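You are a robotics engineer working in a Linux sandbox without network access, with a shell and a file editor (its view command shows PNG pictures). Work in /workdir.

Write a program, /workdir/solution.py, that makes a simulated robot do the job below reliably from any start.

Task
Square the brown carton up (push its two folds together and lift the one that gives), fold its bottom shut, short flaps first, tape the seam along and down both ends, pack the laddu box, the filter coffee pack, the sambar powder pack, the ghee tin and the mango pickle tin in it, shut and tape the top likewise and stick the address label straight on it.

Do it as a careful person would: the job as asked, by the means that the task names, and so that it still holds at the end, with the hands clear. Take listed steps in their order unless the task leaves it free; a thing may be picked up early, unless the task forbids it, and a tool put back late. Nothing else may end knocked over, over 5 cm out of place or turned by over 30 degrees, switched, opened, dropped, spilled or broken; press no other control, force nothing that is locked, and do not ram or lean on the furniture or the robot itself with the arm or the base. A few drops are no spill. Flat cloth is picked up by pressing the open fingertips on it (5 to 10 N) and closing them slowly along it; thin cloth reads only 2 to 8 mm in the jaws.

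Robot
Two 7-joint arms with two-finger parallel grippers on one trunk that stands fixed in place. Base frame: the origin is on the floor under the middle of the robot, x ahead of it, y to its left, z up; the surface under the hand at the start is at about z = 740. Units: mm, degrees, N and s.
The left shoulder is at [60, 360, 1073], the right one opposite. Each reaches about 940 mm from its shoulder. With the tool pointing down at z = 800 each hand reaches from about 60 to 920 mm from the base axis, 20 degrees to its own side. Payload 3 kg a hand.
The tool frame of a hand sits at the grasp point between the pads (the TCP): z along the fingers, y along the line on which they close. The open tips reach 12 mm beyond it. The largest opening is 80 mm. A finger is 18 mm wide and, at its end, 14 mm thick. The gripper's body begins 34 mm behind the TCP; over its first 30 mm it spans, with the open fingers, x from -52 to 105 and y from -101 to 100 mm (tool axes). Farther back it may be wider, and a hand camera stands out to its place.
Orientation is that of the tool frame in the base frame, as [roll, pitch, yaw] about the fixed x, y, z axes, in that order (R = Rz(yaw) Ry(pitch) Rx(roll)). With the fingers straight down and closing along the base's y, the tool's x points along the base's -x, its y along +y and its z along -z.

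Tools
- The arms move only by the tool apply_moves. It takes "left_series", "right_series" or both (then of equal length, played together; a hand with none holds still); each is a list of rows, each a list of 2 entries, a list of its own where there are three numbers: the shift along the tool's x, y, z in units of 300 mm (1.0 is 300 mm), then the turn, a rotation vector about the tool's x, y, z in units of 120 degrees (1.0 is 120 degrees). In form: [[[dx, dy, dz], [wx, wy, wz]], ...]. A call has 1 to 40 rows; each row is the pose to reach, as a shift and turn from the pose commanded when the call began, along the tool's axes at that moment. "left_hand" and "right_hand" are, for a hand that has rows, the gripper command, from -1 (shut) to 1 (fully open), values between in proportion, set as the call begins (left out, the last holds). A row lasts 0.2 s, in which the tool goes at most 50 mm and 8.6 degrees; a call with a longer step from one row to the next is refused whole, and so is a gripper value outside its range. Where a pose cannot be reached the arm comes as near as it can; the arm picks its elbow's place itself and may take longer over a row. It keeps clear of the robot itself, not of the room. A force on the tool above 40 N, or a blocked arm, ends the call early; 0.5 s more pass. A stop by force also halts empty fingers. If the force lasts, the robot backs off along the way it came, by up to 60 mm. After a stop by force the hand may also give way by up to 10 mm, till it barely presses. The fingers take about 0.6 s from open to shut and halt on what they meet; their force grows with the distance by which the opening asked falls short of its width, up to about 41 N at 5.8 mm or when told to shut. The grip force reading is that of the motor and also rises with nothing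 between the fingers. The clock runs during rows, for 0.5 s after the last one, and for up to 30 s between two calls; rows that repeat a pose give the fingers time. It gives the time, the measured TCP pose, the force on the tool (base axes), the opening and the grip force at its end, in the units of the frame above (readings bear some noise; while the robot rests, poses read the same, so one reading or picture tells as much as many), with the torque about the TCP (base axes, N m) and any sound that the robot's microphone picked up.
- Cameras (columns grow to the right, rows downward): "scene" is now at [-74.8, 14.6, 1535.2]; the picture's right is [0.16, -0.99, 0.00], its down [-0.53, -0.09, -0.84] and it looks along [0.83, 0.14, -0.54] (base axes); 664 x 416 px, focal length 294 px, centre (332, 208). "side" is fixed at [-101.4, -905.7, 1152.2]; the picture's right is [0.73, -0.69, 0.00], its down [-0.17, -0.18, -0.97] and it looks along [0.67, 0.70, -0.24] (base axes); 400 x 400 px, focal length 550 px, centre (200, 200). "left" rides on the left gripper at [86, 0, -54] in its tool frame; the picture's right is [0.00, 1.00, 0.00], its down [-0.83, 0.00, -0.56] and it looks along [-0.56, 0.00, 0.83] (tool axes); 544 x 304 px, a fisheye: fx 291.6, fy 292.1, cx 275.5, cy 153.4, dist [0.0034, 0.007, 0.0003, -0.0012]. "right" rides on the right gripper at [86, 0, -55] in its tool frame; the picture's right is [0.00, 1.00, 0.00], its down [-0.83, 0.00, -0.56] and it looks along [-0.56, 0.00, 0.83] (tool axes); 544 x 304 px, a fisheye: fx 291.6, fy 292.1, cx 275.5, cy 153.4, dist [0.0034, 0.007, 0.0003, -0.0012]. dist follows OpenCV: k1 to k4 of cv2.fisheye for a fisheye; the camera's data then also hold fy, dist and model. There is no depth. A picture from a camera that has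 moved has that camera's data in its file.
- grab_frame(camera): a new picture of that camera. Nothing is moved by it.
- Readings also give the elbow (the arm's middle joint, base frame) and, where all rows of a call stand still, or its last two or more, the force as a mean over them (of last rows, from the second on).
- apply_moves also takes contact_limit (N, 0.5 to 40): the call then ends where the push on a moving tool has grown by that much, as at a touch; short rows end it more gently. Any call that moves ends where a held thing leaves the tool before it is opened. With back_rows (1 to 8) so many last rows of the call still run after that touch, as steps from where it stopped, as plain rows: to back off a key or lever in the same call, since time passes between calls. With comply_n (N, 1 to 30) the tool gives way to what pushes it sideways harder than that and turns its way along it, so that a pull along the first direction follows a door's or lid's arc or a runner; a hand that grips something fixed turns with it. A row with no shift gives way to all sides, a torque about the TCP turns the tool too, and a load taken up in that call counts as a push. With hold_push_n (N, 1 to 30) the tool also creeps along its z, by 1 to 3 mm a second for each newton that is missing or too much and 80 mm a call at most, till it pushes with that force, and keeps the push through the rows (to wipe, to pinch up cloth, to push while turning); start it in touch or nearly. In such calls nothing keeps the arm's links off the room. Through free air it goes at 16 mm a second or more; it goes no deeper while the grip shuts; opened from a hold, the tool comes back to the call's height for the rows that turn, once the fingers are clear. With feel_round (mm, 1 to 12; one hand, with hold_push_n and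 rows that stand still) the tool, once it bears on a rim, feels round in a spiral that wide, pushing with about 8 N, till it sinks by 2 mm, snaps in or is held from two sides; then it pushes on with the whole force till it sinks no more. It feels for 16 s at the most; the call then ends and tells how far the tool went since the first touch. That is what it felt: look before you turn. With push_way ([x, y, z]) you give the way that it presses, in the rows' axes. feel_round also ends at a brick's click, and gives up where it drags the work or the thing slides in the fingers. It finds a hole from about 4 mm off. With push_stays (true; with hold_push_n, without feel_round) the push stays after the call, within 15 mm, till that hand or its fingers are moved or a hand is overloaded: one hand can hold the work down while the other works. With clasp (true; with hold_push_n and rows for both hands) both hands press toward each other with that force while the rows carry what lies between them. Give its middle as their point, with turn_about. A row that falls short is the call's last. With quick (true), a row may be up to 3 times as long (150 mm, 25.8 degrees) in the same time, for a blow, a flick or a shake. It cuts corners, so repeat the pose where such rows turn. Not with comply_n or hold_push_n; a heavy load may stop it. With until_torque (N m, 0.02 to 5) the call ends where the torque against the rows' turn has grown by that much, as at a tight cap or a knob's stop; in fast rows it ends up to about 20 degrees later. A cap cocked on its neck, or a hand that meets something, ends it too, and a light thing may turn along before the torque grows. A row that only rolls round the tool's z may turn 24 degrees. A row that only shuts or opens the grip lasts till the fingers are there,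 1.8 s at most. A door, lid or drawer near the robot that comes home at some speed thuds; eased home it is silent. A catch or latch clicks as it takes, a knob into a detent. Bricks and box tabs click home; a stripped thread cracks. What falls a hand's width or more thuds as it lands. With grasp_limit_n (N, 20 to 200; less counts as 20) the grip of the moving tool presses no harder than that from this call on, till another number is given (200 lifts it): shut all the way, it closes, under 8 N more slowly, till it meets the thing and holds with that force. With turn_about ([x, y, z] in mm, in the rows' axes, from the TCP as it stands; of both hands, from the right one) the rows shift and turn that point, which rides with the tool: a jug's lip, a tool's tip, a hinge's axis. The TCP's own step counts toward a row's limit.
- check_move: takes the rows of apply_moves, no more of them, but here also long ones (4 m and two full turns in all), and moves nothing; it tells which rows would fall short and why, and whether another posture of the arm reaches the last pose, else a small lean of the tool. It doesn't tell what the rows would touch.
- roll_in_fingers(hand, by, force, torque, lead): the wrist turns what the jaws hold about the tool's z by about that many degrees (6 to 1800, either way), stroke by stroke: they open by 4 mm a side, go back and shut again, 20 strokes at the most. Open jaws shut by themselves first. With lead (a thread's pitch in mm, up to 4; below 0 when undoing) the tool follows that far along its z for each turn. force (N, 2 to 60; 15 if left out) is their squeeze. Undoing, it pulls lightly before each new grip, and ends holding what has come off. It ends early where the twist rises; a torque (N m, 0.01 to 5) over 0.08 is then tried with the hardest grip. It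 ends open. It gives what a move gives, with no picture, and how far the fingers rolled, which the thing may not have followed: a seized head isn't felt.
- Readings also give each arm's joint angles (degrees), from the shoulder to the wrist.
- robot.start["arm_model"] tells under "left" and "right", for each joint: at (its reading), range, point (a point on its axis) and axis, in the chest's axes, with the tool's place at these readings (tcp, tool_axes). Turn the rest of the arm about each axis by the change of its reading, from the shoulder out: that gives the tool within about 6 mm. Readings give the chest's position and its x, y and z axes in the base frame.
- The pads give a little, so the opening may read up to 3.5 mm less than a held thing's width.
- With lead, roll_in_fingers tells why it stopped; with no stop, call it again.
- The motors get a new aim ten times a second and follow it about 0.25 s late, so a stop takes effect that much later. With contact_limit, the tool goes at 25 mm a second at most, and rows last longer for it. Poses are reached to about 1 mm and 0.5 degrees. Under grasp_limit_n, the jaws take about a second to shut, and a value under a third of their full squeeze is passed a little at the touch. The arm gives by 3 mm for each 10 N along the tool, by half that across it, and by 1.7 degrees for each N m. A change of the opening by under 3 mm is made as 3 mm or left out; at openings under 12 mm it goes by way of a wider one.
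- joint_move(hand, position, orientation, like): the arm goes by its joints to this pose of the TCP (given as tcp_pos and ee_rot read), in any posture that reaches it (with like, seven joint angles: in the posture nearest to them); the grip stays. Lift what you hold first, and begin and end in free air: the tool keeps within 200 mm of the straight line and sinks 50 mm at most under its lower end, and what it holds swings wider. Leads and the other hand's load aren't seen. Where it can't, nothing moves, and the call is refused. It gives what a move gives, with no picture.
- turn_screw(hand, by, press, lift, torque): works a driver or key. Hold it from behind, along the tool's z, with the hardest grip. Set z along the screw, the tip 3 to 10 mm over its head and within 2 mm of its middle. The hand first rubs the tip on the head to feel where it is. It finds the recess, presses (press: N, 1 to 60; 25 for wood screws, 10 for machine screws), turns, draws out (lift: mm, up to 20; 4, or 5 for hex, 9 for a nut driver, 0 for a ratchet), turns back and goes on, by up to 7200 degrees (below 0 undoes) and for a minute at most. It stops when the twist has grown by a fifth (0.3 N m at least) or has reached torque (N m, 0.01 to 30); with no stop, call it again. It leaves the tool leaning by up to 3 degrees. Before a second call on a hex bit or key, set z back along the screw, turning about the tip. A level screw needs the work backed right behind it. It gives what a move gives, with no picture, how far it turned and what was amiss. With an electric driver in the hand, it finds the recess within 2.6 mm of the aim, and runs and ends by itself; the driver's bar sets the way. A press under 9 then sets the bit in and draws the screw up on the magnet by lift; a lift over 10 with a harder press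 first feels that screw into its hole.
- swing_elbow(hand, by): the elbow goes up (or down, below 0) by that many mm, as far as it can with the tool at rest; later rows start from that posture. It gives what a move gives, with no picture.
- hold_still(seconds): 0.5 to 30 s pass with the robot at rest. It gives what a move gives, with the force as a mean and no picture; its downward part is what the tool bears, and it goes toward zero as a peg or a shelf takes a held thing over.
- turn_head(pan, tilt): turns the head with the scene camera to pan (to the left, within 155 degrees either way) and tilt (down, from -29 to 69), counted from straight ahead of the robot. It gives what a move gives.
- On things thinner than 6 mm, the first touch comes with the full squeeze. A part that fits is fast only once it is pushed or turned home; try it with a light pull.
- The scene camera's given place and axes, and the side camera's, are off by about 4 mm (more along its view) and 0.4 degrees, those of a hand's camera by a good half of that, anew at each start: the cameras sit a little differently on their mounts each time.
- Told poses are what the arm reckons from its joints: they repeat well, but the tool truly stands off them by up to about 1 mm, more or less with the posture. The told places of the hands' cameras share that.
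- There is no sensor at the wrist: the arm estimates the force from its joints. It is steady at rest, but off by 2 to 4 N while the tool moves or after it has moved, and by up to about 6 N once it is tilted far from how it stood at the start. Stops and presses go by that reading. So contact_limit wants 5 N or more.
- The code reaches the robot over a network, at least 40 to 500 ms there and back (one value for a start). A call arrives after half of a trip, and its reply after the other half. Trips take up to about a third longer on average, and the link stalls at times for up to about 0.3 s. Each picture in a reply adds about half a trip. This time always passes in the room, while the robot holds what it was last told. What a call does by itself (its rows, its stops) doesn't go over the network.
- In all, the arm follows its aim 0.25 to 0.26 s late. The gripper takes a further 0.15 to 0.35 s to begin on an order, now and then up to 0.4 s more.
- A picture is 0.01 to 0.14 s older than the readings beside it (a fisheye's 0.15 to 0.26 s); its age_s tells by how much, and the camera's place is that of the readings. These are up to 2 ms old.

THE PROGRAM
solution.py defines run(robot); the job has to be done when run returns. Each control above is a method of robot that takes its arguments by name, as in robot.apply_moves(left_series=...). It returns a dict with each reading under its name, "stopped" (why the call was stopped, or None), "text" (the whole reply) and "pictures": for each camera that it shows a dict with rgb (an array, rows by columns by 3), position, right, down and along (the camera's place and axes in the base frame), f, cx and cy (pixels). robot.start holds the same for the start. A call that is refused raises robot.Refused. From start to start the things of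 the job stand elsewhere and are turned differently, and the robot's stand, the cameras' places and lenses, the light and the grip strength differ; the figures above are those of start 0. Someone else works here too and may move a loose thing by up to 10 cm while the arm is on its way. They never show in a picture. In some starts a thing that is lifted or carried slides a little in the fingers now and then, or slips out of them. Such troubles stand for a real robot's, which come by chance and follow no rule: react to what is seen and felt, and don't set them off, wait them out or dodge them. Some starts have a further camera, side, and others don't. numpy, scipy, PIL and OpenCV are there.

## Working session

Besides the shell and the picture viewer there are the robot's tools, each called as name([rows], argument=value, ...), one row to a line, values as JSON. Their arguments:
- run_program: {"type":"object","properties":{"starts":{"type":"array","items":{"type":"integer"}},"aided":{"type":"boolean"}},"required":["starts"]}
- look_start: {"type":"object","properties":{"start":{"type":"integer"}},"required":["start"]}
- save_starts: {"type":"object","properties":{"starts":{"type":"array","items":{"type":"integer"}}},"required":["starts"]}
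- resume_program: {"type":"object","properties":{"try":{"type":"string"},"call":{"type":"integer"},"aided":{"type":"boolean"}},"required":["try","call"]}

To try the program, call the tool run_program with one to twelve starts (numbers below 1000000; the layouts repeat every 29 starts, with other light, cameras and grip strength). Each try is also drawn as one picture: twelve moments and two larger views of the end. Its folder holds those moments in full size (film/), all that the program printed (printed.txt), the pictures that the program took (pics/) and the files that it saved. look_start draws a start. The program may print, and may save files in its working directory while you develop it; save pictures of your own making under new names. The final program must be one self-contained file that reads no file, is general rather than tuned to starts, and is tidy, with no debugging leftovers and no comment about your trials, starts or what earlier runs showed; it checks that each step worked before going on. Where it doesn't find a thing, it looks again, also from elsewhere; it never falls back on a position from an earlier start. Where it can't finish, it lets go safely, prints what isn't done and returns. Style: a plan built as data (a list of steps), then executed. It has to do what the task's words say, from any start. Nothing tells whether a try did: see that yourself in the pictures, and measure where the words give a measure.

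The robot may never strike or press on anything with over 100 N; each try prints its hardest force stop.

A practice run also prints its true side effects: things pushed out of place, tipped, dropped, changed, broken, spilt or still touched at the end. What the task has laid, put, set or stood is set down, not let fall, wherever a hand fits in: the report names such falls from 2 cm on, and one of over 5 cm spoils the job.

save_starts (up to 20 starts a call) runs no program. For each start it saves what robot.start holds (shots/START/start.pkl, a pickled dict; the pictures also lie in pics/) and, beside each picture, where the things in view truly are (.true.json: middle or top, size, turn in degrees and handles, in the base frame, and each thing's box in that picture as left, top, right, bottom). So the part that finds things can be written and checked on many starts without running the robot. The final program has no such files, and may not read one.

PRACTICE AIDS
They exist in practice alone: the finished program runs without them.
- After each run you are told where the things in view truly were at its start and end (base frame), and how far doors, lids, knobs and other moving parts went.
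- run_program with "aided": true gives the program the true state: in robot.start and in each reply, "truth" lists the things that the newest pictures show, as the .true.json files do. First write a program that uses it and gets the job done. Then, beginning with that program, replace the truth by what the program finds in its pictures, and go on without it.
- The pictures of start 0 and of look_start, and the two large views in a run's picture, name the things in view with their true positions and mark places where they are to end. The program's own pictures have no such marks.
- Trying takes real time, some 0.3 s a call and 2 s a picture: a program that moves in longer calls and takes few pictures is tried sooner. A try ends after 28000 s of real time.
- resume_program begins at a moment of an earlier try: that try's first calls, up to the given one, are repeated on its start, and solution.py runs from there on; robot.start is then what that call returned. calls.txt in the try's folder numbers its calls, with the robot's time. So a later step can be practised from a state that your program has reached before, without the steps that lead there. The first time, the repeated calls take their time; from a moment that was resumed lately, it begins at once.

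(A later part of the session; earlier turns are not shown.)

```bash
cd /workdir; wc -l src/*; cat src/a_geometry.py src/d_body.py
```

```text
  115 src/a_geometry.py
  190 src/b_vision.py
   91 src/c_things.py
  126 src/d_body.py
   84 src/e_looking.py
  137 src/f_carton.py
  167 src/g_flaps.py
  221 src/h_tape.py
  170 src/i_goods.py
   90 src/j_label.py
   87 src/z_plan.py
 1478 total
"""Square a flat carton up, tape its bottom, pack it, tape its top and label it.

Lengths are in mm, angles in degrees. PLAN, near the end, lists the steps.
"""
from contextlib import suppress
from typing import NamedTuple

import cv2
import numpy as np
from scipy.optimize import minimize
from scipy.spatial.transform import Rotation

# ------------------------------------------------------------------ geometry

X, Y, Z = np.eye(3)
HANDS = ("left", "right")
TABLE = 740.0


class Trouble(Exception):
    """A step did not do what it should."""


class Lost(Trouble):
    """A thing is not where it was last seen."""

    def __init__(self, name, shape):
        super().__init__(f"the {name} is not to be seen at its place")
        self.sought = {name: shape}


def vec(*values):
    return np.array(values, float)


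def unit(v):
    return np.asarray(v, float) / np.linalg.norm(v)


def sin(degrees):
    return np.sin(np.radians(degrees))


def cos(degrees):
    return np.cos(np.radians(degrees))


def wrap(degrees, period=360):
    return (degrees + period / 2) % period - period / 2


def rot(axis, degrees):
    return Rotation.from_rotvec(unit(axis) * np.radians(degrees)).as_matrix()


def axes(z, x):
    """The orientation with this z axis and about this x axis."""
    z = unit(z)
    x = unit(x - np.dot(x, z) * z)
    return np.column_stack([x, np.cross(z, x), z])


def turn_between(a, b):
    """The rotation vector, in degrees and in the axes of a, that leads from a to b."""
    return np.degrees(Rotation.from_matrix(a.T @ b).as_rotvec())


class Pose(NamedTuple):
    p: np.ndarray
    R: np.ndarray

    def __matmul__(self, other):
        return Pose(self.at(other.p), self.R @ other.R)

    def at(self, points):
        return self.p + np.asarray(points, float) @ self.R.T

    def local(self, points):
        return (np.asarray(points, float) - self.p) @ self.R

    def inverse(self):
        return Pose(-self.p @ self.R, self.R.T)

    def moved(self, x=0, y=0, z=0):
        return Pose(self.p + vec(x, y, z), self.R)

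    def level(self, z):
        return Pose(vec(self.p[0], self.p[1], z), self.R)

    def towards(self, other, share):
        turn = np.radians(turn_between(self.R, other.R)) * share
        return Pose(self.p + (other.p - self.p) * share, self.R @ Rotation.from_rotvec(turn).as_matrix())

    def gap(self, other):
        return np.linalg.norm(self.p - other.p), np.linalg.norm(turn_between(self.R, other.R))

    @property
    def yaw(self):
        return np.degrees(np.arctan2(self.R[1, 0], self.R[0, 0]))


def spot(x, y, yaw=0, z=TABLE):
    """An upright frame, by default on the table."""
    return Pose(vec(x, y, z), rot(Z, yaw))


def block(xs, ys, zs):
    return np.array([(x, y, z) for x in xs for y in ys for z in zs], float)


def drum(x, y, radius, zs):
    return np.array([(x + radius * cos(a), y + radius * sin(a), z) for a in range(0, 360, 15) for z in zs])


DOWN = axes(-Z, -X)

# --------------------------------------------------------------------- robot

HOME = {"left": Pose(vec(600, 130, 1150), DOWN), "right": Pose(vec(600, -340, 1150), DOWN)}
ASIDE = Pose(vec(600, 480, 1150), DOWN)
HOME_JOINTS = {"left": [20, 4, 3, 101, 0, 74, 23], "right": [2, -4, 0, 111, 0, 72, 2]}
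SHOULDER = {"left": vec(60, 360), "right": vec(60, -360)}
CAMERA_PLACE = vec(86, 0, -54.5)
HAND_SOLIDS = [block((-33, 33), (-106, 106), (-30, -110)), block((-56, 104), (-22, 22), (-30, -90)),
               drum(0, 0, 52, (-100, -200))]


class Body:
    """The robot, moved along poses that are given in the base frame."""

    def __init__(self, robot):
        self.robot = robot
        self.reply = robot.start
        self.aim = {hand: self.pose(hand) for hand in HANDS}
        self.grey = {}

    def pose(self, hand):
        turn = Rotation.from_euler("xyz", self.reply[hand + "_ee_rot"], degrees=True)
        return Pose(vec(*self.reply[hand + "_tcp_pos"]), turn.as_matrix())

    def force(self, hand):
        return vec(*self.reply[hand + "_force"])

    def width(self, hand):
        return self.reply[hand + "_grip_width"]

    def heard(self, sound):
        return any(line.startswith("heard") and sound in line for line in self.reply["text"].splitlines())

    def move(self, left=None, right=None, jaws=None, mm=40, deg=8, hold=0, **options):
        """Take each hand through its pose or list of poses, by at most mm and deg a row.

        jaws is the opening of the hands that move, or one for each by name.
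        Tells whether a contact_limit was met; any other stop is trouble.
        """
        ways = {hand: [self.aim[hand]] + (way if isinstance(way, list) else [way])
                for hand, way in zip(HANDS, (left, right)) if way is not None}
        legs = max(len(way) for way in ways.values())
        ways = {hand: way + way[-1:] * (legs - len(way)) for hand, way in ways.items()}
        rows = []
        for leg in range(1, legs):
            gaps = np.array([way[leg - 1].gap(way[leg]) for way in ways.values()])
            count = max(1, int(np.ceil((gaps / (mm, deg)).max() - 1e-6)))
            rows += [{hand: way[leg - 1].towards(way[leg], (i + 1) / count) for hand, way in ways.items()}
                     for i in range(count)]
        rows += rows[-1:] * hold
        if jaws is not None:
            openings = jaws if isinstance(jaws, dict) else dict.fromkeys(ways, jaws)
            options.update({hand + "_hand": float(opening) / 40 - 1 for hand, opening in openings.items()})
        for first in range(0, len(rows), 40):
            if self.play(rows[first:first + 40], options):
                return True
        return False

    def play(self, rows, options):
        series = {}
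        for hand in rows[0]:
            origin = self.aim[hand]
            series[hand + "_series"] = [[(origin.local(row[hand].p) / 300).tolist(),
                                         (turn_between(origin.R, row[hand].R) / 120).tolist()] for row in rows]
        self.reply = self.robot.apply_moves(**series, **options)
        self.aim.update(rows[-1])
        stopped = self.reply["stopped"]
        short = [hand for hand in rows[0] if max(np.divide(self.aim[hand].gap(self.pose(hand)), (25, 12))) > 1]
        if stopped or short:
            self.aim = {hand: self.pose(hand) for hand in HANDS}
        if stopped and "contact_limit" not in options:
            raise Trouble(f"the arm stopped: {stopped}")
        if short and not stopped:
            raise Trouble(f"the {short[0]} hand fell short of its pose")
        return bool(stopped)

    def move_both(self, frame, pairs, **options):
        """Take both hands through pairs of poses that are given in a frame."""
        return self.move(*([frame @ pair[i] for pair in pairs] for i in (0, 1)), **options)

    def grip(self, hand, opening, hold=3, **options):
        self.move(**{hand: self.aim[hand]}, jaws=opening, hold=hold, **options)

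    def take_stock(self, hand):
        """With the hand in free air: a stop or a hard push may have shifted the pose that the robot counts from."""
        if max(np.divide(self.aim[hand].gap(self.pose(hand)), (3, 1.2))) > 1:
            self.aim[hand] = self.pose(hand)

    def go_home(self, *hands):
        """Bring raised hands to their rest and their usual posture, first the one that reaches farther across."""
        for hand in sorted(hands or HANDS, key=lambda hand: (self.aim[hand].p - HOME[hand].p)[1] / SHOULDER[hand][1]):
            euler = Rotation.from_matrix(HOME[hand].R).as_euler("xyz", degrees=True)
            self.reply = self.robot.joint_move(hand=hand, position=HOME[hand].p.tolist(),
                                               orientation=euler.tolist(), like=HOME_JOINTS[hand])
            self.aim[hand] = HOME[hand]
            if self.reply["stopped"]:
                self.aim[hand] = self.pose(hand)
                raise Trouble(f"the arm stopped: {self.reply['stopped']}")

    def picture(self, camera, hidden=()):
        """A new picture in which both hands and these solids are masked out."""
        data = self.robot.grab_frame(camera=camera)["pictures"][camera]
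        hidden = list(hidden)
        for hand in HANDS:
            half = self.width(hand) / 2
            finger = np.vstack([block((-13, 13), (half - 3, half + 18), (-9, 15)),
                                block((-15, 15), (half + 3, half + 32), (-34,))])
            solids = [finger, finger * (1, -1, 1)] + HAND_SOLIDS * (hand != camera)
            hidden += [self.pose(hand).at(solid) for solid in solids]
        picture = Picture(data, hidden, self.grey.get(camera))
        self.grey[camera] = picture.grey
        return picture


def reach_of(hand, frame):
    """How far a place is from a hand's shoulder, and in which direction."""
    offset = frame.p[:2] - SHOULDER[hand]
    return np.linalg.norm(offset), np.degrees(np.arctan2(offset[1], offset[0]))


def viewing(target, distance, heading=0, slant=24, bank=0):
    """The pose from which a hand's camera sees the target, slant degrees off the vertical."""
    turn = rot(Z, heading) @ rot(X, bank) @ rot(Y, 30 - slant)
    eye = target + turn @ vec(-sin(30), 0, cos(30)) * distance
    return Pose(eye - turn @ DOWN @ CAMERA_PLACE, turn @ DOWN)
```

```bash
cd /workdir; cat src/h_tape.py src/z_plan.py
```

```text
# ---------------------------------------------------------------------- tape

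GUN_LEAN = rot(Y, -18.5)  # the handle then rests against the hand, so that the gun cannot sag
GUN_GRIP = Pose(vec(0, 0, 29), DOWN @ GUN_LEAN)
OFF_THE_ROLL = GUN_GRIP.inverse() @ GUN_GRIP.moved(-12, 0, 5)
AGAINST_THE_ROLL = GUN_GRIP.inverse() @ GUN_GRIP.moved(x=9)
ROLLER = vec(-173, -33, 0)
TAIL = 45
BRACING = rot(vec(0.6, 0.8, 0), -3) @ rot(Z, -55) @ DOWN
BUTT, HANGING = -100, 285  # where the gun's butt is gripped, and how far its nose then hangs down


def rolling(y, height, pitch):
    """The right hand's pose for the gun's roller at y along the seam, the gun pitch degrees below level."""
    turn = axes(X, vec(0, cos(pitch), sin(pitch)))
    return Pose(vec(0, y, height) - turn @ ROLLER, turn @ GUN_LEAN)


def roll(body, rim, *steps, **options):
    body.move(right=[rim @ rolling(*step) for step in steps], **options)


def upending(job):
    """Poses that stand the gun on its nose, low over the bare table to the right of the label's feeder."""
    place = spot(720, job.places["address label"].p[1] - 280)
    heading = reach_of("right", place)[1]
    return [Pose(place.p + Z * (20 + 29 * cos(pitch) + 185 * sin(pitch)),
                 rot(Z, heading + 2 * pitch) @ rot(Y, pitch) @ GUN_GRIP.R) for pitch in range(0, 76, 15)]


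def sight_gun(job, shape):
    def views(gun):
        return {"right": viewing(gun.at(vec(10, 10, 30)), 290, wrap(gun.yaw, 180))}

    return sight(job, "tape gun", shape, views).frame


def grips_gun_at_roll(body):
    """Whether the handle reaches back under the hand's camera, as it does when gripped next to the roll."""
    share = RED.share(cv2.cvtColor(body.picture("right").rgb[:20], cv2.COLOR_RGB2HSV)).mean()
    note('handle', share)
    return share > 0.2


def take_gun(job):
    """Slide the open jaws along the handle until they push the roll, so that the grip is always the same."""
    body = job.body
    grip = sight_gun(job, TAPE_GUN) @ GUN_GRIP
    behind = grip @ OFF_THE_ROLL
    body.move(right=[behind.moved(z=115), behind.moved(z=30)], jaws=50)
    if body.move(right=behind, mm=10, contact_limit=10):
        raise Trouble("the hand has landed on the tape gun")
    snug = grip @ AGAINST_THE_ROLL
    body.move(right=[grip.moved(z=5), grip, snug], mm=3)
    body.grip("right", 0, hold=5, grasp_limit_n=200)
    if not 18 < body.width("right") < 26 or not grips_gun_at_roll(body):
        raise Trouble("the tape gun is not gripped next to its roll")
    job.holding["right"] = Held("tape gun", body.width("right"), job.dropped.pop("tape gun", grip))
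    body.move(right=snug.moved(z=25), mm=20)


def lay_gun_down(job, place, turn):
    """The gun hangs by its butt: stand its nose on the table, tip it back hub up and slide it to its place."""
    body = job.body
    arc = [place @ Pose(rot(Y, pitch) @ vec(-HANGING, 0, 29), rot(Y, -20 - pitch / 5) @ turn) for pitch in range(90, 29, -10)]
    end = place @ Pose(vec(BUTT, 0, 33), rot(Y, -10) @ turn)
    body.move(right=[arc[0].level(body.aim["right"].p[2]), arc[0].moved(z=20)], mm=20, deg=6)
    body.move(right=arc + [end.moved(z=20), end], mm=10)
    body.grip("right", 50)
    body.move(right=end.moved(z=250))
    job.places["tape gun"] = place


def return_gun(job, clearance=UPTURNED_RIM + FLAP + 30):
    """Carry the gun back over the carton and lay it in its place."""
    body, grip, floor = job.body, job.holding["right"].origin, job.places["carton"]
    y = min(230, floor.local(body.aim["right"].p)[1])
    upended = body.aim["right"].R[0, 2] > 0.9
    if upended:
        roll(body, floor, (y, clearance, 85))
    slid = not grips_gun_at_roll(body)
    if upended:
        roll(body, floor, *[(along, clearance + 135 * slid, 85) for along in (y, -180)])
    way = [pose for pose in upending(job)[::-1] if pose.R[2, 0] < body.aim["right"].R[2, 0] - 0.1]
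    if slid:
        body.move(right=[pose.level(TABLE + HANGING + 100) for pose in way + [grip]], deg=6)
        job.dropped["tape gun"] = job.holding.pop("right").origin
        lay_gun_down(job, grip @ GUN_GRIP.inverse(), DOWN)
        return
    body.move(right=way + [grip.moved(z=20)])
    body.move(right=grip.moved(z=-3), mm=4, contact_limit=8)
    body.grip("right", 50)
    del job.holding["right"]
    job.places["tape gun"] = grip @ GUN_GRIP.inverse()
    body.move(right=[grip.moved(z=5), grip @ OFF_THE_ROLL, (grip @ OFF_THE_ROLL).moved(z=250)])


def fetch_gun(job):
    """Find the gun that has slipped. Unless it lies hub up near its place, bring it there hanging by its butt."""
    body, place = job.body, job.dropped["tape gun"] @ GUN_GRIP.inverse()
    shape = TAPE_GUN
    try:
        search_table(job, {"tape gun": shape})
    except Trouble:
        shape = FLIPPED_GUN
        search_table(job, {"tape gun": shape})
    x, y, _ = place.local(job.places["tape gun"].p)
    if shape is TAPE_GUN and abs(x) < 90 and -130 < y < 40 and place.gap(job.places["tape gun"])[1] < 50:
        return
    body.move(left=ASIDE)
    gun = sight_gun(job, shape)
    heading = wrap(gun.yaw, 180)
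    distance, bearing = reach_of("right", gun @ spot(BUTT, 0))
    lean = np.interp(distance, (760, 840), (0, 25)) * np.sign(cos(heading - bearing))
    butt = Pose(gun.at(vec(BUTT, 0, 29 if shape is TAPE_GUN else 22)), rot(Z, heading) @ rot(Y, -lean) @ DOWN)
    body.move(right=[aloft("right", butt), butt.moved(z=45)], jaws=50)
    if body.move(right=butt, mm=10, contact_limit=10):
        raise Trouble("the hand does not get to the tape gun's butt")
    body.grip("right", 0, hold=6, grasp_limit_n=20)  # lightly, so that the gun swings down in the fingers
    if not 18 < body.width("right") < 26:
        raise Trouble("the tape gun's butt is not in the jaws")
    beyond_carton = job.places["carton"].local(butt.p)[1] > -180
    height = TABLE + HANGING + 50 + UPTURNED_RIM * beyond_carton
    near = vec(*SHOULDER["right"], height) + 660 * rot(Z, reach_of("right", place)[1]) @ X
    body.move(right=[aloft("right", butt).level(height), Pose(near, butt.R)], mm=15)
    hub_behind = (abs(wrap(gun.yaw - heading)) > 90) == (shape is TAPE_GUN)
    if hub_behind:  # the wrist does not quite make the half turn
        place = spot(*place.p[:2], min(place.yaw, -15))
    turn = rot(Z, 180 * hub_behind) @ DOWN
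    spin = np.linspace(heading - 180 * hub_behind, place.yaw, 4)
    body.move(right=[Pose(near, rot(Z, yaw) @ rot(Y, 20) @ turn) for yaw in spin])
    lay_gun_down(job, place, turn)


def roll_on_wall(body, rim, side, start, pitch):
    """Set the roller on an end wall and roll a first stretch, pressing harder until tape is heard to run."""
    end = start + 20 * np.sign(-25 - start)
    for depth in range(116, 103, -4):
        roll(body, rim, (side * depth, start, pitch), mm=3)
        roll(body, rim, (side * depth, end, pitch), mm=3)
        if body.heard("rip"):
            return side * depth
        roll(body, rim, (side * 135, end, pitch), (side * 135, start, pitch), mm=10)
    raise Trouble("the tape does not take on the end wall")


def shows_tape(pictures, points):
    """Whether a strip that differs from the card on both its sides covers these points, given as rows across it."""
    contrasts = []
    for picture in pictures:
        colours, seen = picture.sample(points, cv2.blur(picture.rgb, (3, 3)))
        logs = np.log(colours + 0.01)
        card = (logs[:, 0] + logs[:, 3]) / 2
        contrasts.append(np.linalg.norm(logs[:, 1:3] - card[:, None], axis=2).min(1) * seen.all(1))
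    note('tape', (np.max(contrasts, 0) * 100).astype(int))
    return np.sum(np.max(contrasts, 0) < 0.07) <= 1


def bare_stretches(job, shape, height):
    """Look at the seam from above and at each end wall from its side."""
    body = job.body
    found = sight_carton(job, shape)
    rim = found.frame.moved(z=height)
    across = vec(-45, -9, 9, 45)[:, None] * X
    body.move(**{hand: viewing(rim.at(vec(0, 114 * side, -50)), 200, rim.yaw - 90 * side, 56)
                 for hand, side in zip(HANDS, (1, -1))}, jaws=80)
    stretches = {"seam": (found.pictures, block((0,), range(-104, 105, 8), (2,))),
                 **{hand + " end": ([body.picture(hand)], block((0,), (114 * side,), range(-10, -35, -4)))
                    for hand, side in zip(HANDS, (1, -1))}}
    body.move(**HOME)
    return [name for name, (pictures, line) in stretches.items() if not shows_tape(pictures, rim.at(line[:, None] + across))]


def lay_tape(job, shape, height):
    """While the left hand holds the carton: roll tape up the right end, along the seam and down the left end."""
    body = job.body
    if body.aim["left"].p[2] > TABLE + height + 60:
        hold_flaps_again(body, sight_carton(job, shape).frame.moved(z=height))
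    rim = sight_carton(job, shape, ["right"]).frame.moved(z=height)
    take_gun(job)

    body.move(right=upending(job))
    roll(body, rim, (-165, -TAIL, 85), (-140, -TAIL, 85), mm=15, deg=6)
    if not grips_gun_at_roll(body):
        raise Trouble("the tape gun has slid in the fingers")
    wall = roll_on_wall(body, rim, -1, -TAIL, 85)
    roll(body, rim, (wall, 2, 85), (-118, 10, 85), (-112, 14, 85), (-104, 13, 85), (-96, 10, 85), (-60, 9, 85), mm=5)
    body.move(left=rim @ holding_down(0, 50, 20), mm=5)
    body.move(left=[rim @ holding_down(0, 90, 60), rim @ holding_down(0, 300, 100), ASIDE], mm=25)
    roll(body, rim, (-20, 9, 70), (20, 9, 55), (60, 9, 45), (105, 9, 45), mm=6, deg=3)
    roll(body, rim, (112, 12, 45), (134, 12, 35), (134, -8, 16), mm=5, deg=3)

    brace = Pose(rim.at(vec(0, 64, 6)), BRACING)
    around = [Pose(vec(560, 400, 1230), BRACING), Pose(vec(600, 30, 1200), BRACING), brace.moved(z=90)]
    try:
        body.move(left=around + [brace.moved(z=28)], right=body.aim["right"], jaws=0)
        body.move(left=brace, right=body.aim["right"], mm=4)
        wall = roll_on_wall(body, rim, 1, -8, 16)
        roll(body, rim, (wall, -TAIL, 16), (135, -TAIL, 16), mm=4)
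    finally:
        body.move(left=around[::-1])

    roll(body, rim, *[(y, -TAIL, pitch) for y, pitch in ((140, 40), (150, 55), (165, 70), (180, 85), (230, 85))], mm=10)


def tape_seam(job, shape, height):
    """Tape the seam unless that is done, see that the gun is back at its place, and check the tape."""
    if "tape gun" in job.dropped:
        fetch_gun(job)
    if height not in job.taped:
        lay_tape(job, shape, height)
        job.taped.add(height)
        return_gun(job, height + 45)
    if "tape gun" in job.dropped:
        take_gun(job)
        return_gun(job)
    job.body.go_home()
    if bare := bare_stretches(job, shape, height):
        job.taped.remove(height)
        raise Trouble("there is no tape on the " + " or the ".join(bare))

# ---------------------------------------------------------------------- plan


class Step(NamedTuple):
    name: str
    action: object
    arguments: tuple = ()
    tries: int = 2


PLAN = [
    Step("find the things", survey),
    Step("clear the work area", clear_work_area, tries=4),
    Step("square the carton up", square_up, tries=3),
    Step("stand the carton bottom up", stand_bottom_up),
    Step("fold the bottom shut", fold_shut, (UPTURNED_OPEN, UPTURNED_RIM, fold_upright_short_flaps)),
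    Step("tape the bottom", tape_seam, (UPTURNED_SHUT, UPTURNED_RIM), 6),
    Step("turn the carton upright", turn_upright),
    Step("spread the top flaps", spread_flaps),
    *[Step(f"pack the {good.name}", pack, (good,), 4) for good in GOODS],
    Step("draw the carton to the left", draw_carton_left),
    Step("fold the top shut", fold_shut, (UPRIGHT_SPREAD, UPRIGHT_RIM, fold_spread_short_flaps)),
    Step("tape the top", tape_seam, (UPRIGHT_SHUT, UPRIGHT_RIM), 6),
    Step("stick the label on", stick_label, tries=3),
    Step("press the label down", press_label),
]


def let_go(job):
    """Back both hands out, put back what they still hold, and bring them to rest."""
    body = job.body
    for hand, held in list(job.holding.items()):
        body.grip(hand, 0, hold=5)
        if abs(body.width(hand) - held.width) > 6:
            job.dropped[held.name] = job.holding.pop(hand).origin
    for hand in HANDS:
        pose = body.pose(hand)
        with suppress(Trouble):
            if hand not in job.holding:
                body.grip(hand, min(80, body.width(hand) + 14))
                if pose.R[2, 2] > -0.7 and pose.p[2] < 1050:
                    body.move(**{hand: pose.moved(*-40 * pose.R[:, 2])}, mm=15)
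        with suppress(Trouble):
            rise = 90 if hand in job.holding else max(0, 1050 - body.aim[hand].p[2])
            body.move(**{hand: body.aim[hand].moved(z=rise)}, mm=15)
    if job.holding and "left" not in job.holding:
        body.move(left=Pose(ASIDE.p, body.aim["left"].R))
    for hand, held in list(job.holding.items()):
        if held.name == "tape gun":
            return_gun(job)
        else:
            set_down(job, hand, held.origin)
    body.go_home()


def carry_out(job, step):
    """Try a step until it works, letting go after each failure and searching for what is lost."""
    troubles = Trouble, job.body.robot.Refused
    sought = {}
    for _ in range(step.tries):
        try:
            if sought:
                search_table(job, sought)
            step.action(job, *step.arguments)
            return True
        except troubles as trouble:
            print(f"Trouble in '{step.name}': {trouble}")
            sought = getattr(trouble, "sought", {})
        for _ in range(3):
            try:
                let_go(job)
                break
            except troubles as trouble:
                print(f"Trouble in letting go: {trouble}")
        else:
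            break
    return False


def run(robot):
    job = Job(robot)
    for index, step in enumerate(PLAN):
        if not carry_out(job, step):
            print("Not done: " + "; ".join(left.name for left in PLAN[index:]))
            return
    print("The carton is packed, taped and labelled.")
```

```bash
cd /workdir; cat src/b_vision.py src/c_things.py src/e_looking.py
```

```text
# -------------------------------------------------------------------- vision


def ramp(value, low, high):
    return np.clip((value - low) / (high - low), 0, 1)


class Colour(NamedTuple):
    """A range of hues with a least saturation; with white, very bright grey counts too."""
    hues: tuple
    saturation: float
    white: float = 0.0

    def share(self, hsv):
        hue, saturation, value = cv2.split(hsv)
        low, high = self.hues
        inside = (high - low) / 2 - np.abs(wrap(hue - (low + high) / 2))
        tinted = ramp(inside, -4, 4) * ramp(saturation / self.saturation, 0.5, 1.5) * ramp(value, 0.12, 0.25)
        return np.maximum(tinted, self.white * ramp(value, 1.4, 2.0) * ramp(saturation, 0.4, 0.25))


CARD = Colour((25, 38), 0.2)
RED = Colour((-9, 9), 0.15)
ROLL = Colour((-9, 36), 0.2)
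PAPER = Colour((0, -20), 1.0, white=1.0)


class Picture:
    """A camera's picture, scaled so that the table is grey with a brightness of 1."""

    def __init__(self, data, hidden=(), grey=None):
        self.eye = np.array(data["position"], float)
        self.axes = np.array([data["right"], data["down"], data["along"]], float)
        self.focal = vec(data["f"], data.get("fy", data["f"]))
        self.middle = vec(data["cx"], data["cy"])
        self.dist = data["dist"] if data.get("model") == "fisheye" else None
        rgb = np.asarray(data["rgb"], np.float32)
        self.clear = np.ones(rgb.shape[:2], np.uint8)
        for solid in hidden:
            if ((solid - self.eye) @ self.axes[2]).min() > 0:
                cv2.fillConvexPoly(self.clear, cv2.convexHull(self.project(solid).astype(np.int32)), 0)
        self.grey = self.table_colour(rgb) if grey is None else grey
        self.rgb = rgb / self.grey

    def project(self, points):
        local = (points - self.eye) @ self.axes.T
        radius = np.hypot(local[..., 0], local[..., 1]) + 1e-9
        angle = np.arctan2(radius, local[..., 2])
        if self.dist is None:
            stretch = np.tan(np.minimum(angle, 1.5))
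        else:
            stretch = angle * np.polyval([*self.dist[::-1], 1], angle ** 2)
        return self.middle + self.focal * local[..., :2] * (stretch / radius)[..., None]

    def sample(self, points, image=None):
        """The colours at a grid of points, and which of the points are in view."""
        pixels = self.project(points).astype(np.float32)
        colours = cv2.remap(self.rgb if image is None else image, pixels, None, cv2.INTER_LINEAR)
        return colours, cv2.remap(self.clear.astype(np.float32), pixels, None, cv2.INTER_LINEAR) > 0.99

    def table_colour(self, rgb):
        colours, seen = self.sample(block(range(580, 1000, 6), range(-600, 300, 6), [TABLE])[None], rgb)
        logs = np.log(colours[seen] + 1)
        tints = logs - logs.mean(1, keepdims=True)
        alike = np.ones(len(logs), bool)
        for width in (0.2, 0.1, 0.06):
            alike = np.linalg.norm(tints - np.median(tints[alike], 0), axis=1) < width
        return np.exp(np.median(tints[alike], 0) + np.median(logs[alike])).astype(np.float32)


class Overhead:
    """A picture cast on a level plane: a square map about a centre, step mm to the pixel."""

    def __init__(self, picture, centre, reach, step):
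        self.eye, self.step = picture.eye, step
        self.corner = centre - vec(reach, reach, 0)
        ticks = np.arange(0, 2 * reach, step)
        self.points = self.corner + np.dstack([*np.meshgrid(ticks, ticks), np.zeros((len(ticks),) * 2)])
        rgb, self.seen = picture.sample(self.points)
        self.hsv = cv2.cvtColor(rgb, cv2.COLOR_RGB2HSV)

    def outline(self, solids):
        """The mask of the pixels that these convex solids cover."""
        mask = np.zeros(self.seen.shape, np.uint8)
        for solid in solids:
            rays = solid - self.eye
            cast = self.eye + rays * ((self.corner[2] - self.eye[2]) / np.minimum(rays[:, 2:], -20))
            pixels = np.round((cast - self.corner)[:, :2] / self.step * 16).astype(np.int32)
            cv2.fillConvexPoly(mask, cv2.convexHull(pixels), 1, shift=4)
        return mask


class Shape(NamedTuple):
    """How a thing looks: parts(*joints) lists its convex solids, each with its colour."""
    parts: object
    reach: float
    height: float
    least_match: float
    joints: tuple = ()
    symmetry: float = 180


class Sighting(NamedTuple):
    frame: Pose
    joints: tuple
    match: float
    seen: float
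    pictures: list


def climb(score, start, steps):
    """Maximise score, starting anew with ever smaller steps."""
    best = np.array(start, float)
    for size in (1, -0.4, 0.15):
        simplex = np.vstack([np.zeros(len(best)), np.eye(len(best)) * size])
        options = {"initial_simplex": simplex, "xatol": abs(size) / 12, "fatol": np.inf}
        best = best + steps * minimize(lambda shift: -score(best + steps * shift), simplex[0],
                                       method="Nelder-Mead", options=options).x
    return best


def fit(pictures, shape, guess, margin=40, step=1.0):
    """Slide, turn and bend the shape from a guess until its outline best covers its colours."""
    centre = guess.at(vec(0, 0, shape.height))
    maps = [Overhead(picture, centre, shape.reach + margin, step) for picture in pictures]
    colours = {colour for colour, _ in shape.parts(*shape.joints)}
    print_size = np.ones((2 * round(2 / step) + 1,) * 2)
    evidence = [(view, colour, (2 * cv2.morphologyEx(colour.share(view.hsv), cv2.MORPH_CLOSE, print_size) - 1) * view.seen)
                for view in maps for colour in colours]

    def masks(values):
        frame, parts = spot(*values[:3], guess.p[2]), shape.parts(*values[3:])
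        for view, colour, votes in evidence:
            yield view, votes, view.outline([frame.at(solid) for own, solid in parts if own == colour])

    def score(values):
        return sum(float(votes[mask > 0].sum()) for _, votes, mask in masks(values))

    stride = 8 * step
    values = climb(score, [*guess.p[:2], guess.yaw, *shape.joints],
                   vec(stride, stride, min(8, 60 * stride / shape.reach), *[12] * len(shape.joints)))
    inner, outer, seen = [], [], []
    blur, band = (np.ones((2 * round(width / step) + 1,) * 2, np.uint8) for width in (4, 11))
    for view, votes, mask in masks(values):
        inner.append(votes[(mask > 0) & view.seen])
        outer.append(votes[(cv2.dilate(mask, band) > cv2.dilate(mask, blur)) & view.seen])
        seen.append(len(inner[-1]) / max(1, mask.sum()))
    inner, outer = np.concatenate(inner), np.concatenate(outer)
    match = (inner.mean() - outer.mean()) / 2 if len(inner) and len(outer) else 0.0
    return Sighting(spot(*values[:3], guess.p[2]), tuple(values[3:]), match, max(seen), pictures)


def patches(picture, shape):
    """Frames on the table under the patches of the shape's first colour, the largest first."""
    colour, solid = shape.parts(*shape.joints)[0]
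    one_way = shape.symmetry == 360
    view = Overhead(picture, vec(780, -150, TABLE + shape.height), 680, 2.0)
    on_table = view.seen & (np.abs(view.points[..., 0] - 770) < 260)
    share = (colour if colour == PAPER else colour._replace(white=0)).share(view.hsv)
    mask = cv2.morphologyEx(((share > 0.5) & on_table).astype(np.uint8), cv2.MORPH_CLOSE, np.ones((3, 3)))
    mask = cv2.morphologyEx(mask, cv2.MORPH_OPEN, np.ones((4, 4)))
    contours = cv2.findContours(mask, cv2.RETR_EXTERNAL, cv2.CHAIN_APPROX_SIMPLE)[0]
    found = []
    for contour in sorted(contours, key=cv2.contourArea, reverse=True):
        middle, _, yaw = cv2.minAreaRect(contour)
        if 0.04 < cv2.contourArea(contour) * (view.step / shape.reach) ** 2 < 5:
            found.append([spot(*(view.corner[:2] + vec(*middle) * view.step), yaw + turn)
                          @ spot(-solid[:, 0].mean() * one_way, 0, 0, 0) for turn in range(0, 180 + 180 * one_way, 90)])
    return sum(found[:4], [])


def recognise(pictures, shape, guess=None):
    """The sighting of the shape near the guess, or else anywhere on the table; None if there is none."""
    fine = float(np.clip(shape.reach / 200, 0.5, 1))

    def best_of(seeds):
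        rough = [fit(pictures, shape, seed, 110, 3 * fine) for seed in seeds]
        if rough:
            best = max(rough, key=lambda found: found.match * min(1, found.seen / 0.8))
            found = fit(pictures, shape._replace(joints=best.joints), best.frame, 30, fine)
            if found.match > shape.least_match and found.seen > 0.5:
                return found._replace(frame=spot(*found.frame.p[:2], wrap(found.frame.yaw, shape.symmetry),
                                                 found.frame.p[2]))
        return None

    if guess is not None and (found := best_of([guess])):
        if np.linalg.norm(found.frame.p - guess.p) < 30 and abs(wrap(found.frame.yaw - guess.yaw, shape.symmetry)) < 20:
            return found
    return best_of([guess] * (guess is not None) + [seed for picture in pictures for seed in patches(picture, shape)])

# -------------------------------------------------------------------- things
# A carton's frame has x across it, away from the robot, and y along its seam.

HALF_WIDTH, HALF_LENGTH, FLAP = 77, 112, 75
UPRIGHT_RIM, UPTURNED_RIM = 103.0, 176.5
FEEDER_HEIGHT = 75


class Good(NamedTuple):
    """A thing to pack, its place in the carton, and how the hand leans and slants to get it there."""
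    name: str
    size: tuple
    colour: Colour
    place: tuple
    lean: float
    slant: float
    lift: float

    @property
    def round(self):
        return self.size[0] == self.size[1]

    @property
    def shape(self):
        length, width, height = self.size
        solid = (drum(0, 0, width / 2, (0, height)) if self.round
                 else block((-length / 2, length / 2), (-width / 2, width / 2), (0, height)))
        return Shape(lambda: [(self.colour, solid)], length / 2 + 20, height, 0.6, symmetry=15 if self.round else 180)


GOODS = (
    Good("laddu box", (110, 55, 35), Colour((-32, -7), 0.15, 0.8), (6, -43, 0), 20, 20, 6),
    Good("filter coffee pack", (90, 50, 36), Colour((115, 170), 0.09, 0.8), (6, 38, 0), 20, -16, 8),
    Good("sambar powder pack", (85, 50, 30), Colour((7, 26), 0.2, 0.8), (6, 38, 36), 17, -12, 2),
    Good("ghee tin", (54, 54, 40), Colour((35, 58), 0.2, 1.0), (-24, -43, 35), 5, 8, 2),
    Good("mango pickle tin", (54, 54, 40), Colour((-8, 9), 0.15, 1.0), (34, -43, 35), 25, 10, 4),
)


def flat_parts():
    return [(CARD, block((-125.5, 125.5), (-185, 185), (0, 9)))]


def tube_parts(skew):
    """The squared carton on its side, its top skew mm to the left of its bottom."""
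    return [(CARD, np.vstack([block((-125.5, 125.5), (-113, 113), (0,)),
                              block((-125.5, 125.5), (skew - 113, skew + 113), (156,))]))]


def carton_parts(rim, near=None, far=None, right=None, left=None):
    """The standing carton, shut or with its upper flaps leaning outward by these angles."""
    if near is None:
        return [(CARD, block((-79, 79), (-114, 114), (0, rim + 2)))]
    solids = [block((-79, 79), (-114, 114), (0, rim))] * (rim == UPRIGHT_RIM)
    for side, long, short in ((-1, near, right), (1, far, left)):
        solids += [vec(side * HALF_WIDTH, 0, 0) + block((-2, 2), (-112, 112), (0, rim)),
                   vec(0, side * HALF_LENGTH, 0) + block((-77, 77), (-2, 2), (0, rim - 4)),
                   vec(side * HALF_WIDTH, 0, rim) + block((-2, 2), (-110, 110), (0, FLAP)) @ rot(Y, side * long).T,
                   vec(0, side * HALF_LENGTH, rim - 4) + block((-73, 73), (-2, 2), (0, FLAP)) @ rot(X, -side * short).T]
    return [(CARD, solid) for solid in solids]


def gun_parts():
    """The tape gun on its side: handle, roll and hub, about the place where it is gripped."""
    return [(RED, block((-117.5, 12), (-12, 12), (17, 41))),
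            (ROLL, drum(71, 26, 55.5, (5.5, 52.5))),
            (RED, drum(71, 26, 36, (52,)))]


def flipped_gun_parts():
    """The tape gun on its other side: its grey plate hides all but the handle and a segment of the roll."""
    roll = drum(69, -26, 55.5, (50,))
    return [(RED, block((-117.5, -9), (-12, 12), (10, 34))), (ROLL, roll[roll[:, 1] < -39])]


def label_shape(height):
    return Shape(lambda: [(PAPER, block((-57, 57), (-38, 38), (height,)))], 70, height, 0.4)


FLAT = Shape(flat_parts, 230, 9, 0.68)
TUBE = Shape(tube_parts, 200, 156, 0.7, joints=(0,))
UPTURNED_OPEN = Shape(lambda: carton_parts(UPTURNED_RIM, 0, 0, 0, 0), 220, UPTURNED_RIM + FLAP, 0.55)
UPTURNED_SHUT = Shape(lambda: carton_parts(UPTURNED_RIM), 200, UPTURNED_RIM, 0.6)
UPRIGHT_OPEN = Shape(lambda: carton_parts(UPRIGHT_RIM, 0, 0, 0, 0), 200, UPRIGHT_RIM + FLAP, 0.55)
UPRIGHT_SPREAD = Shape(lambda *flaps: carton_parts(UPRIGHT_RIM, *flaps), 220, UPRIGHT_RIM + 40, 0.45, (50,) * 4)
UPRIGHT_SHUT = Shape(lambda: carton_parts(UPRIGHT_RIM), 180, UPRIGHT_RIM, 0.6)
TAPE_GUN = Shape(gun_parts, 150, 40, 0.6, symmetry=360)
FLIPPED_GUN = Shape(flipped_gun_parts, 150, 40, 0.6, symmetry=360)
LABEL = label_shape(FEEDER_HEIGHT)
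STUCK_LABEL = label_shape(UPRIGHT_RIM + 2)

# ------------------------------------------------------------------- looking

FLAT_SPOT = spot(672, -160, -10)
BOTTOM_SPOT = spot(658, -182, -4)
WORK_SPOT = spot(660, -190, -14)
TOP_SPOT = spot(668, -135, -2)
LOOKOUTS = (HOME, {hand: pose.moved(-70, -130, 30) for hand, pose in HOME.items()},
            {hand: pose.moved(70, 110, 0) for hand, pose in HOME.items()})


class Held(NamedTuple):
    """A thing in a hand, its width in the jaws, and the hand's pose that puts it back."""
    name: str
    width: float
    origin: Pose


class Job:
    """The robot, where each thing was last seen, what each hand holds, what has slipped out and what is taped."""

    def __init__(self, robot):
        self.body = Body(robot)
        self.places = {}
        self.holding = {}
        self.dropped = {}
        self.taped = set()

    def pictures(self, cameras, sought):
        """New pictures in which to look for things. The gun's hub looks like a tin, so it is masked out."""
        gun = self.places.get("tape gun")
        hidden = [] if gun is None or "tape gun" in sought else [gun.at(solid) for _, solid in gun_parts()]
        return [self.body.picture(camera, hidden) for camera in cameras]


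def search_table(job, shapes):
    """Find these things from above, going on to further lookouts while one is missing."""
    body, missing = job.body, dict(shapes)
    body.go_home()
    for lookout in LOOKOUTS:
        body.move(**lookout, jaws=80)
        pictures = job.pictures(HANDS + ("scene",) * (lookout is LOOKOUTS[-1]), shapes)
        for name, shape in list(missing.items()):
            sightings = [found for picture in pictures if (found := recognise([picture], shape))]
            if sightings:
                job.places[name] = max(sightings, key=lambda found: found.match * found.seen).frame
                del missing[name]
        if not missing:
            return
    raise Trouble("cannot find the " + " or the ".join(missing))


def sight(job, name, shape, views):
    """Look at a thing from views(its frame), a pose for each hand by name, following it if it has moved."""
    body = job.body
    for _ in range(4):
        expected = job.places[name]
        poses = views(expected)
        body.move(**poses)
        for hand in poses:
            body.take_stock(hand)
        found = recognise(job.pictures(poses, [name]), shape, expected)
        if found is None:
            break
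        job.places[name] = found.frame
        if np.linalg.norm(found.frame.p - expected.p) < 30:
            return found
    raise Lost(name, shape)


def sight_carton(job, shape, hands=HANDS):
    def views(frame):
        top = frame.at(vec(0, 0, shape.height))
        distance = {FLAT: 380, TUBE: 330}.get(shape, 290)
        bank = 20 * (len(hands) - 1)
        return {hand: viewing(top + 60 * side * Y, distance, 0, 24, -bank * side)
                for hand, side in zip(HANDS, (1, -1)) if hand in hands}

    return sight(job, "carton", shape, views)


def survey(job):
    search_table(job, {"tape gun": TAPE_GUN})
    search_table(job, {"carton": FLAT, "address label": LABEL, **{good.name: good.shape for good in GOODS}})
```

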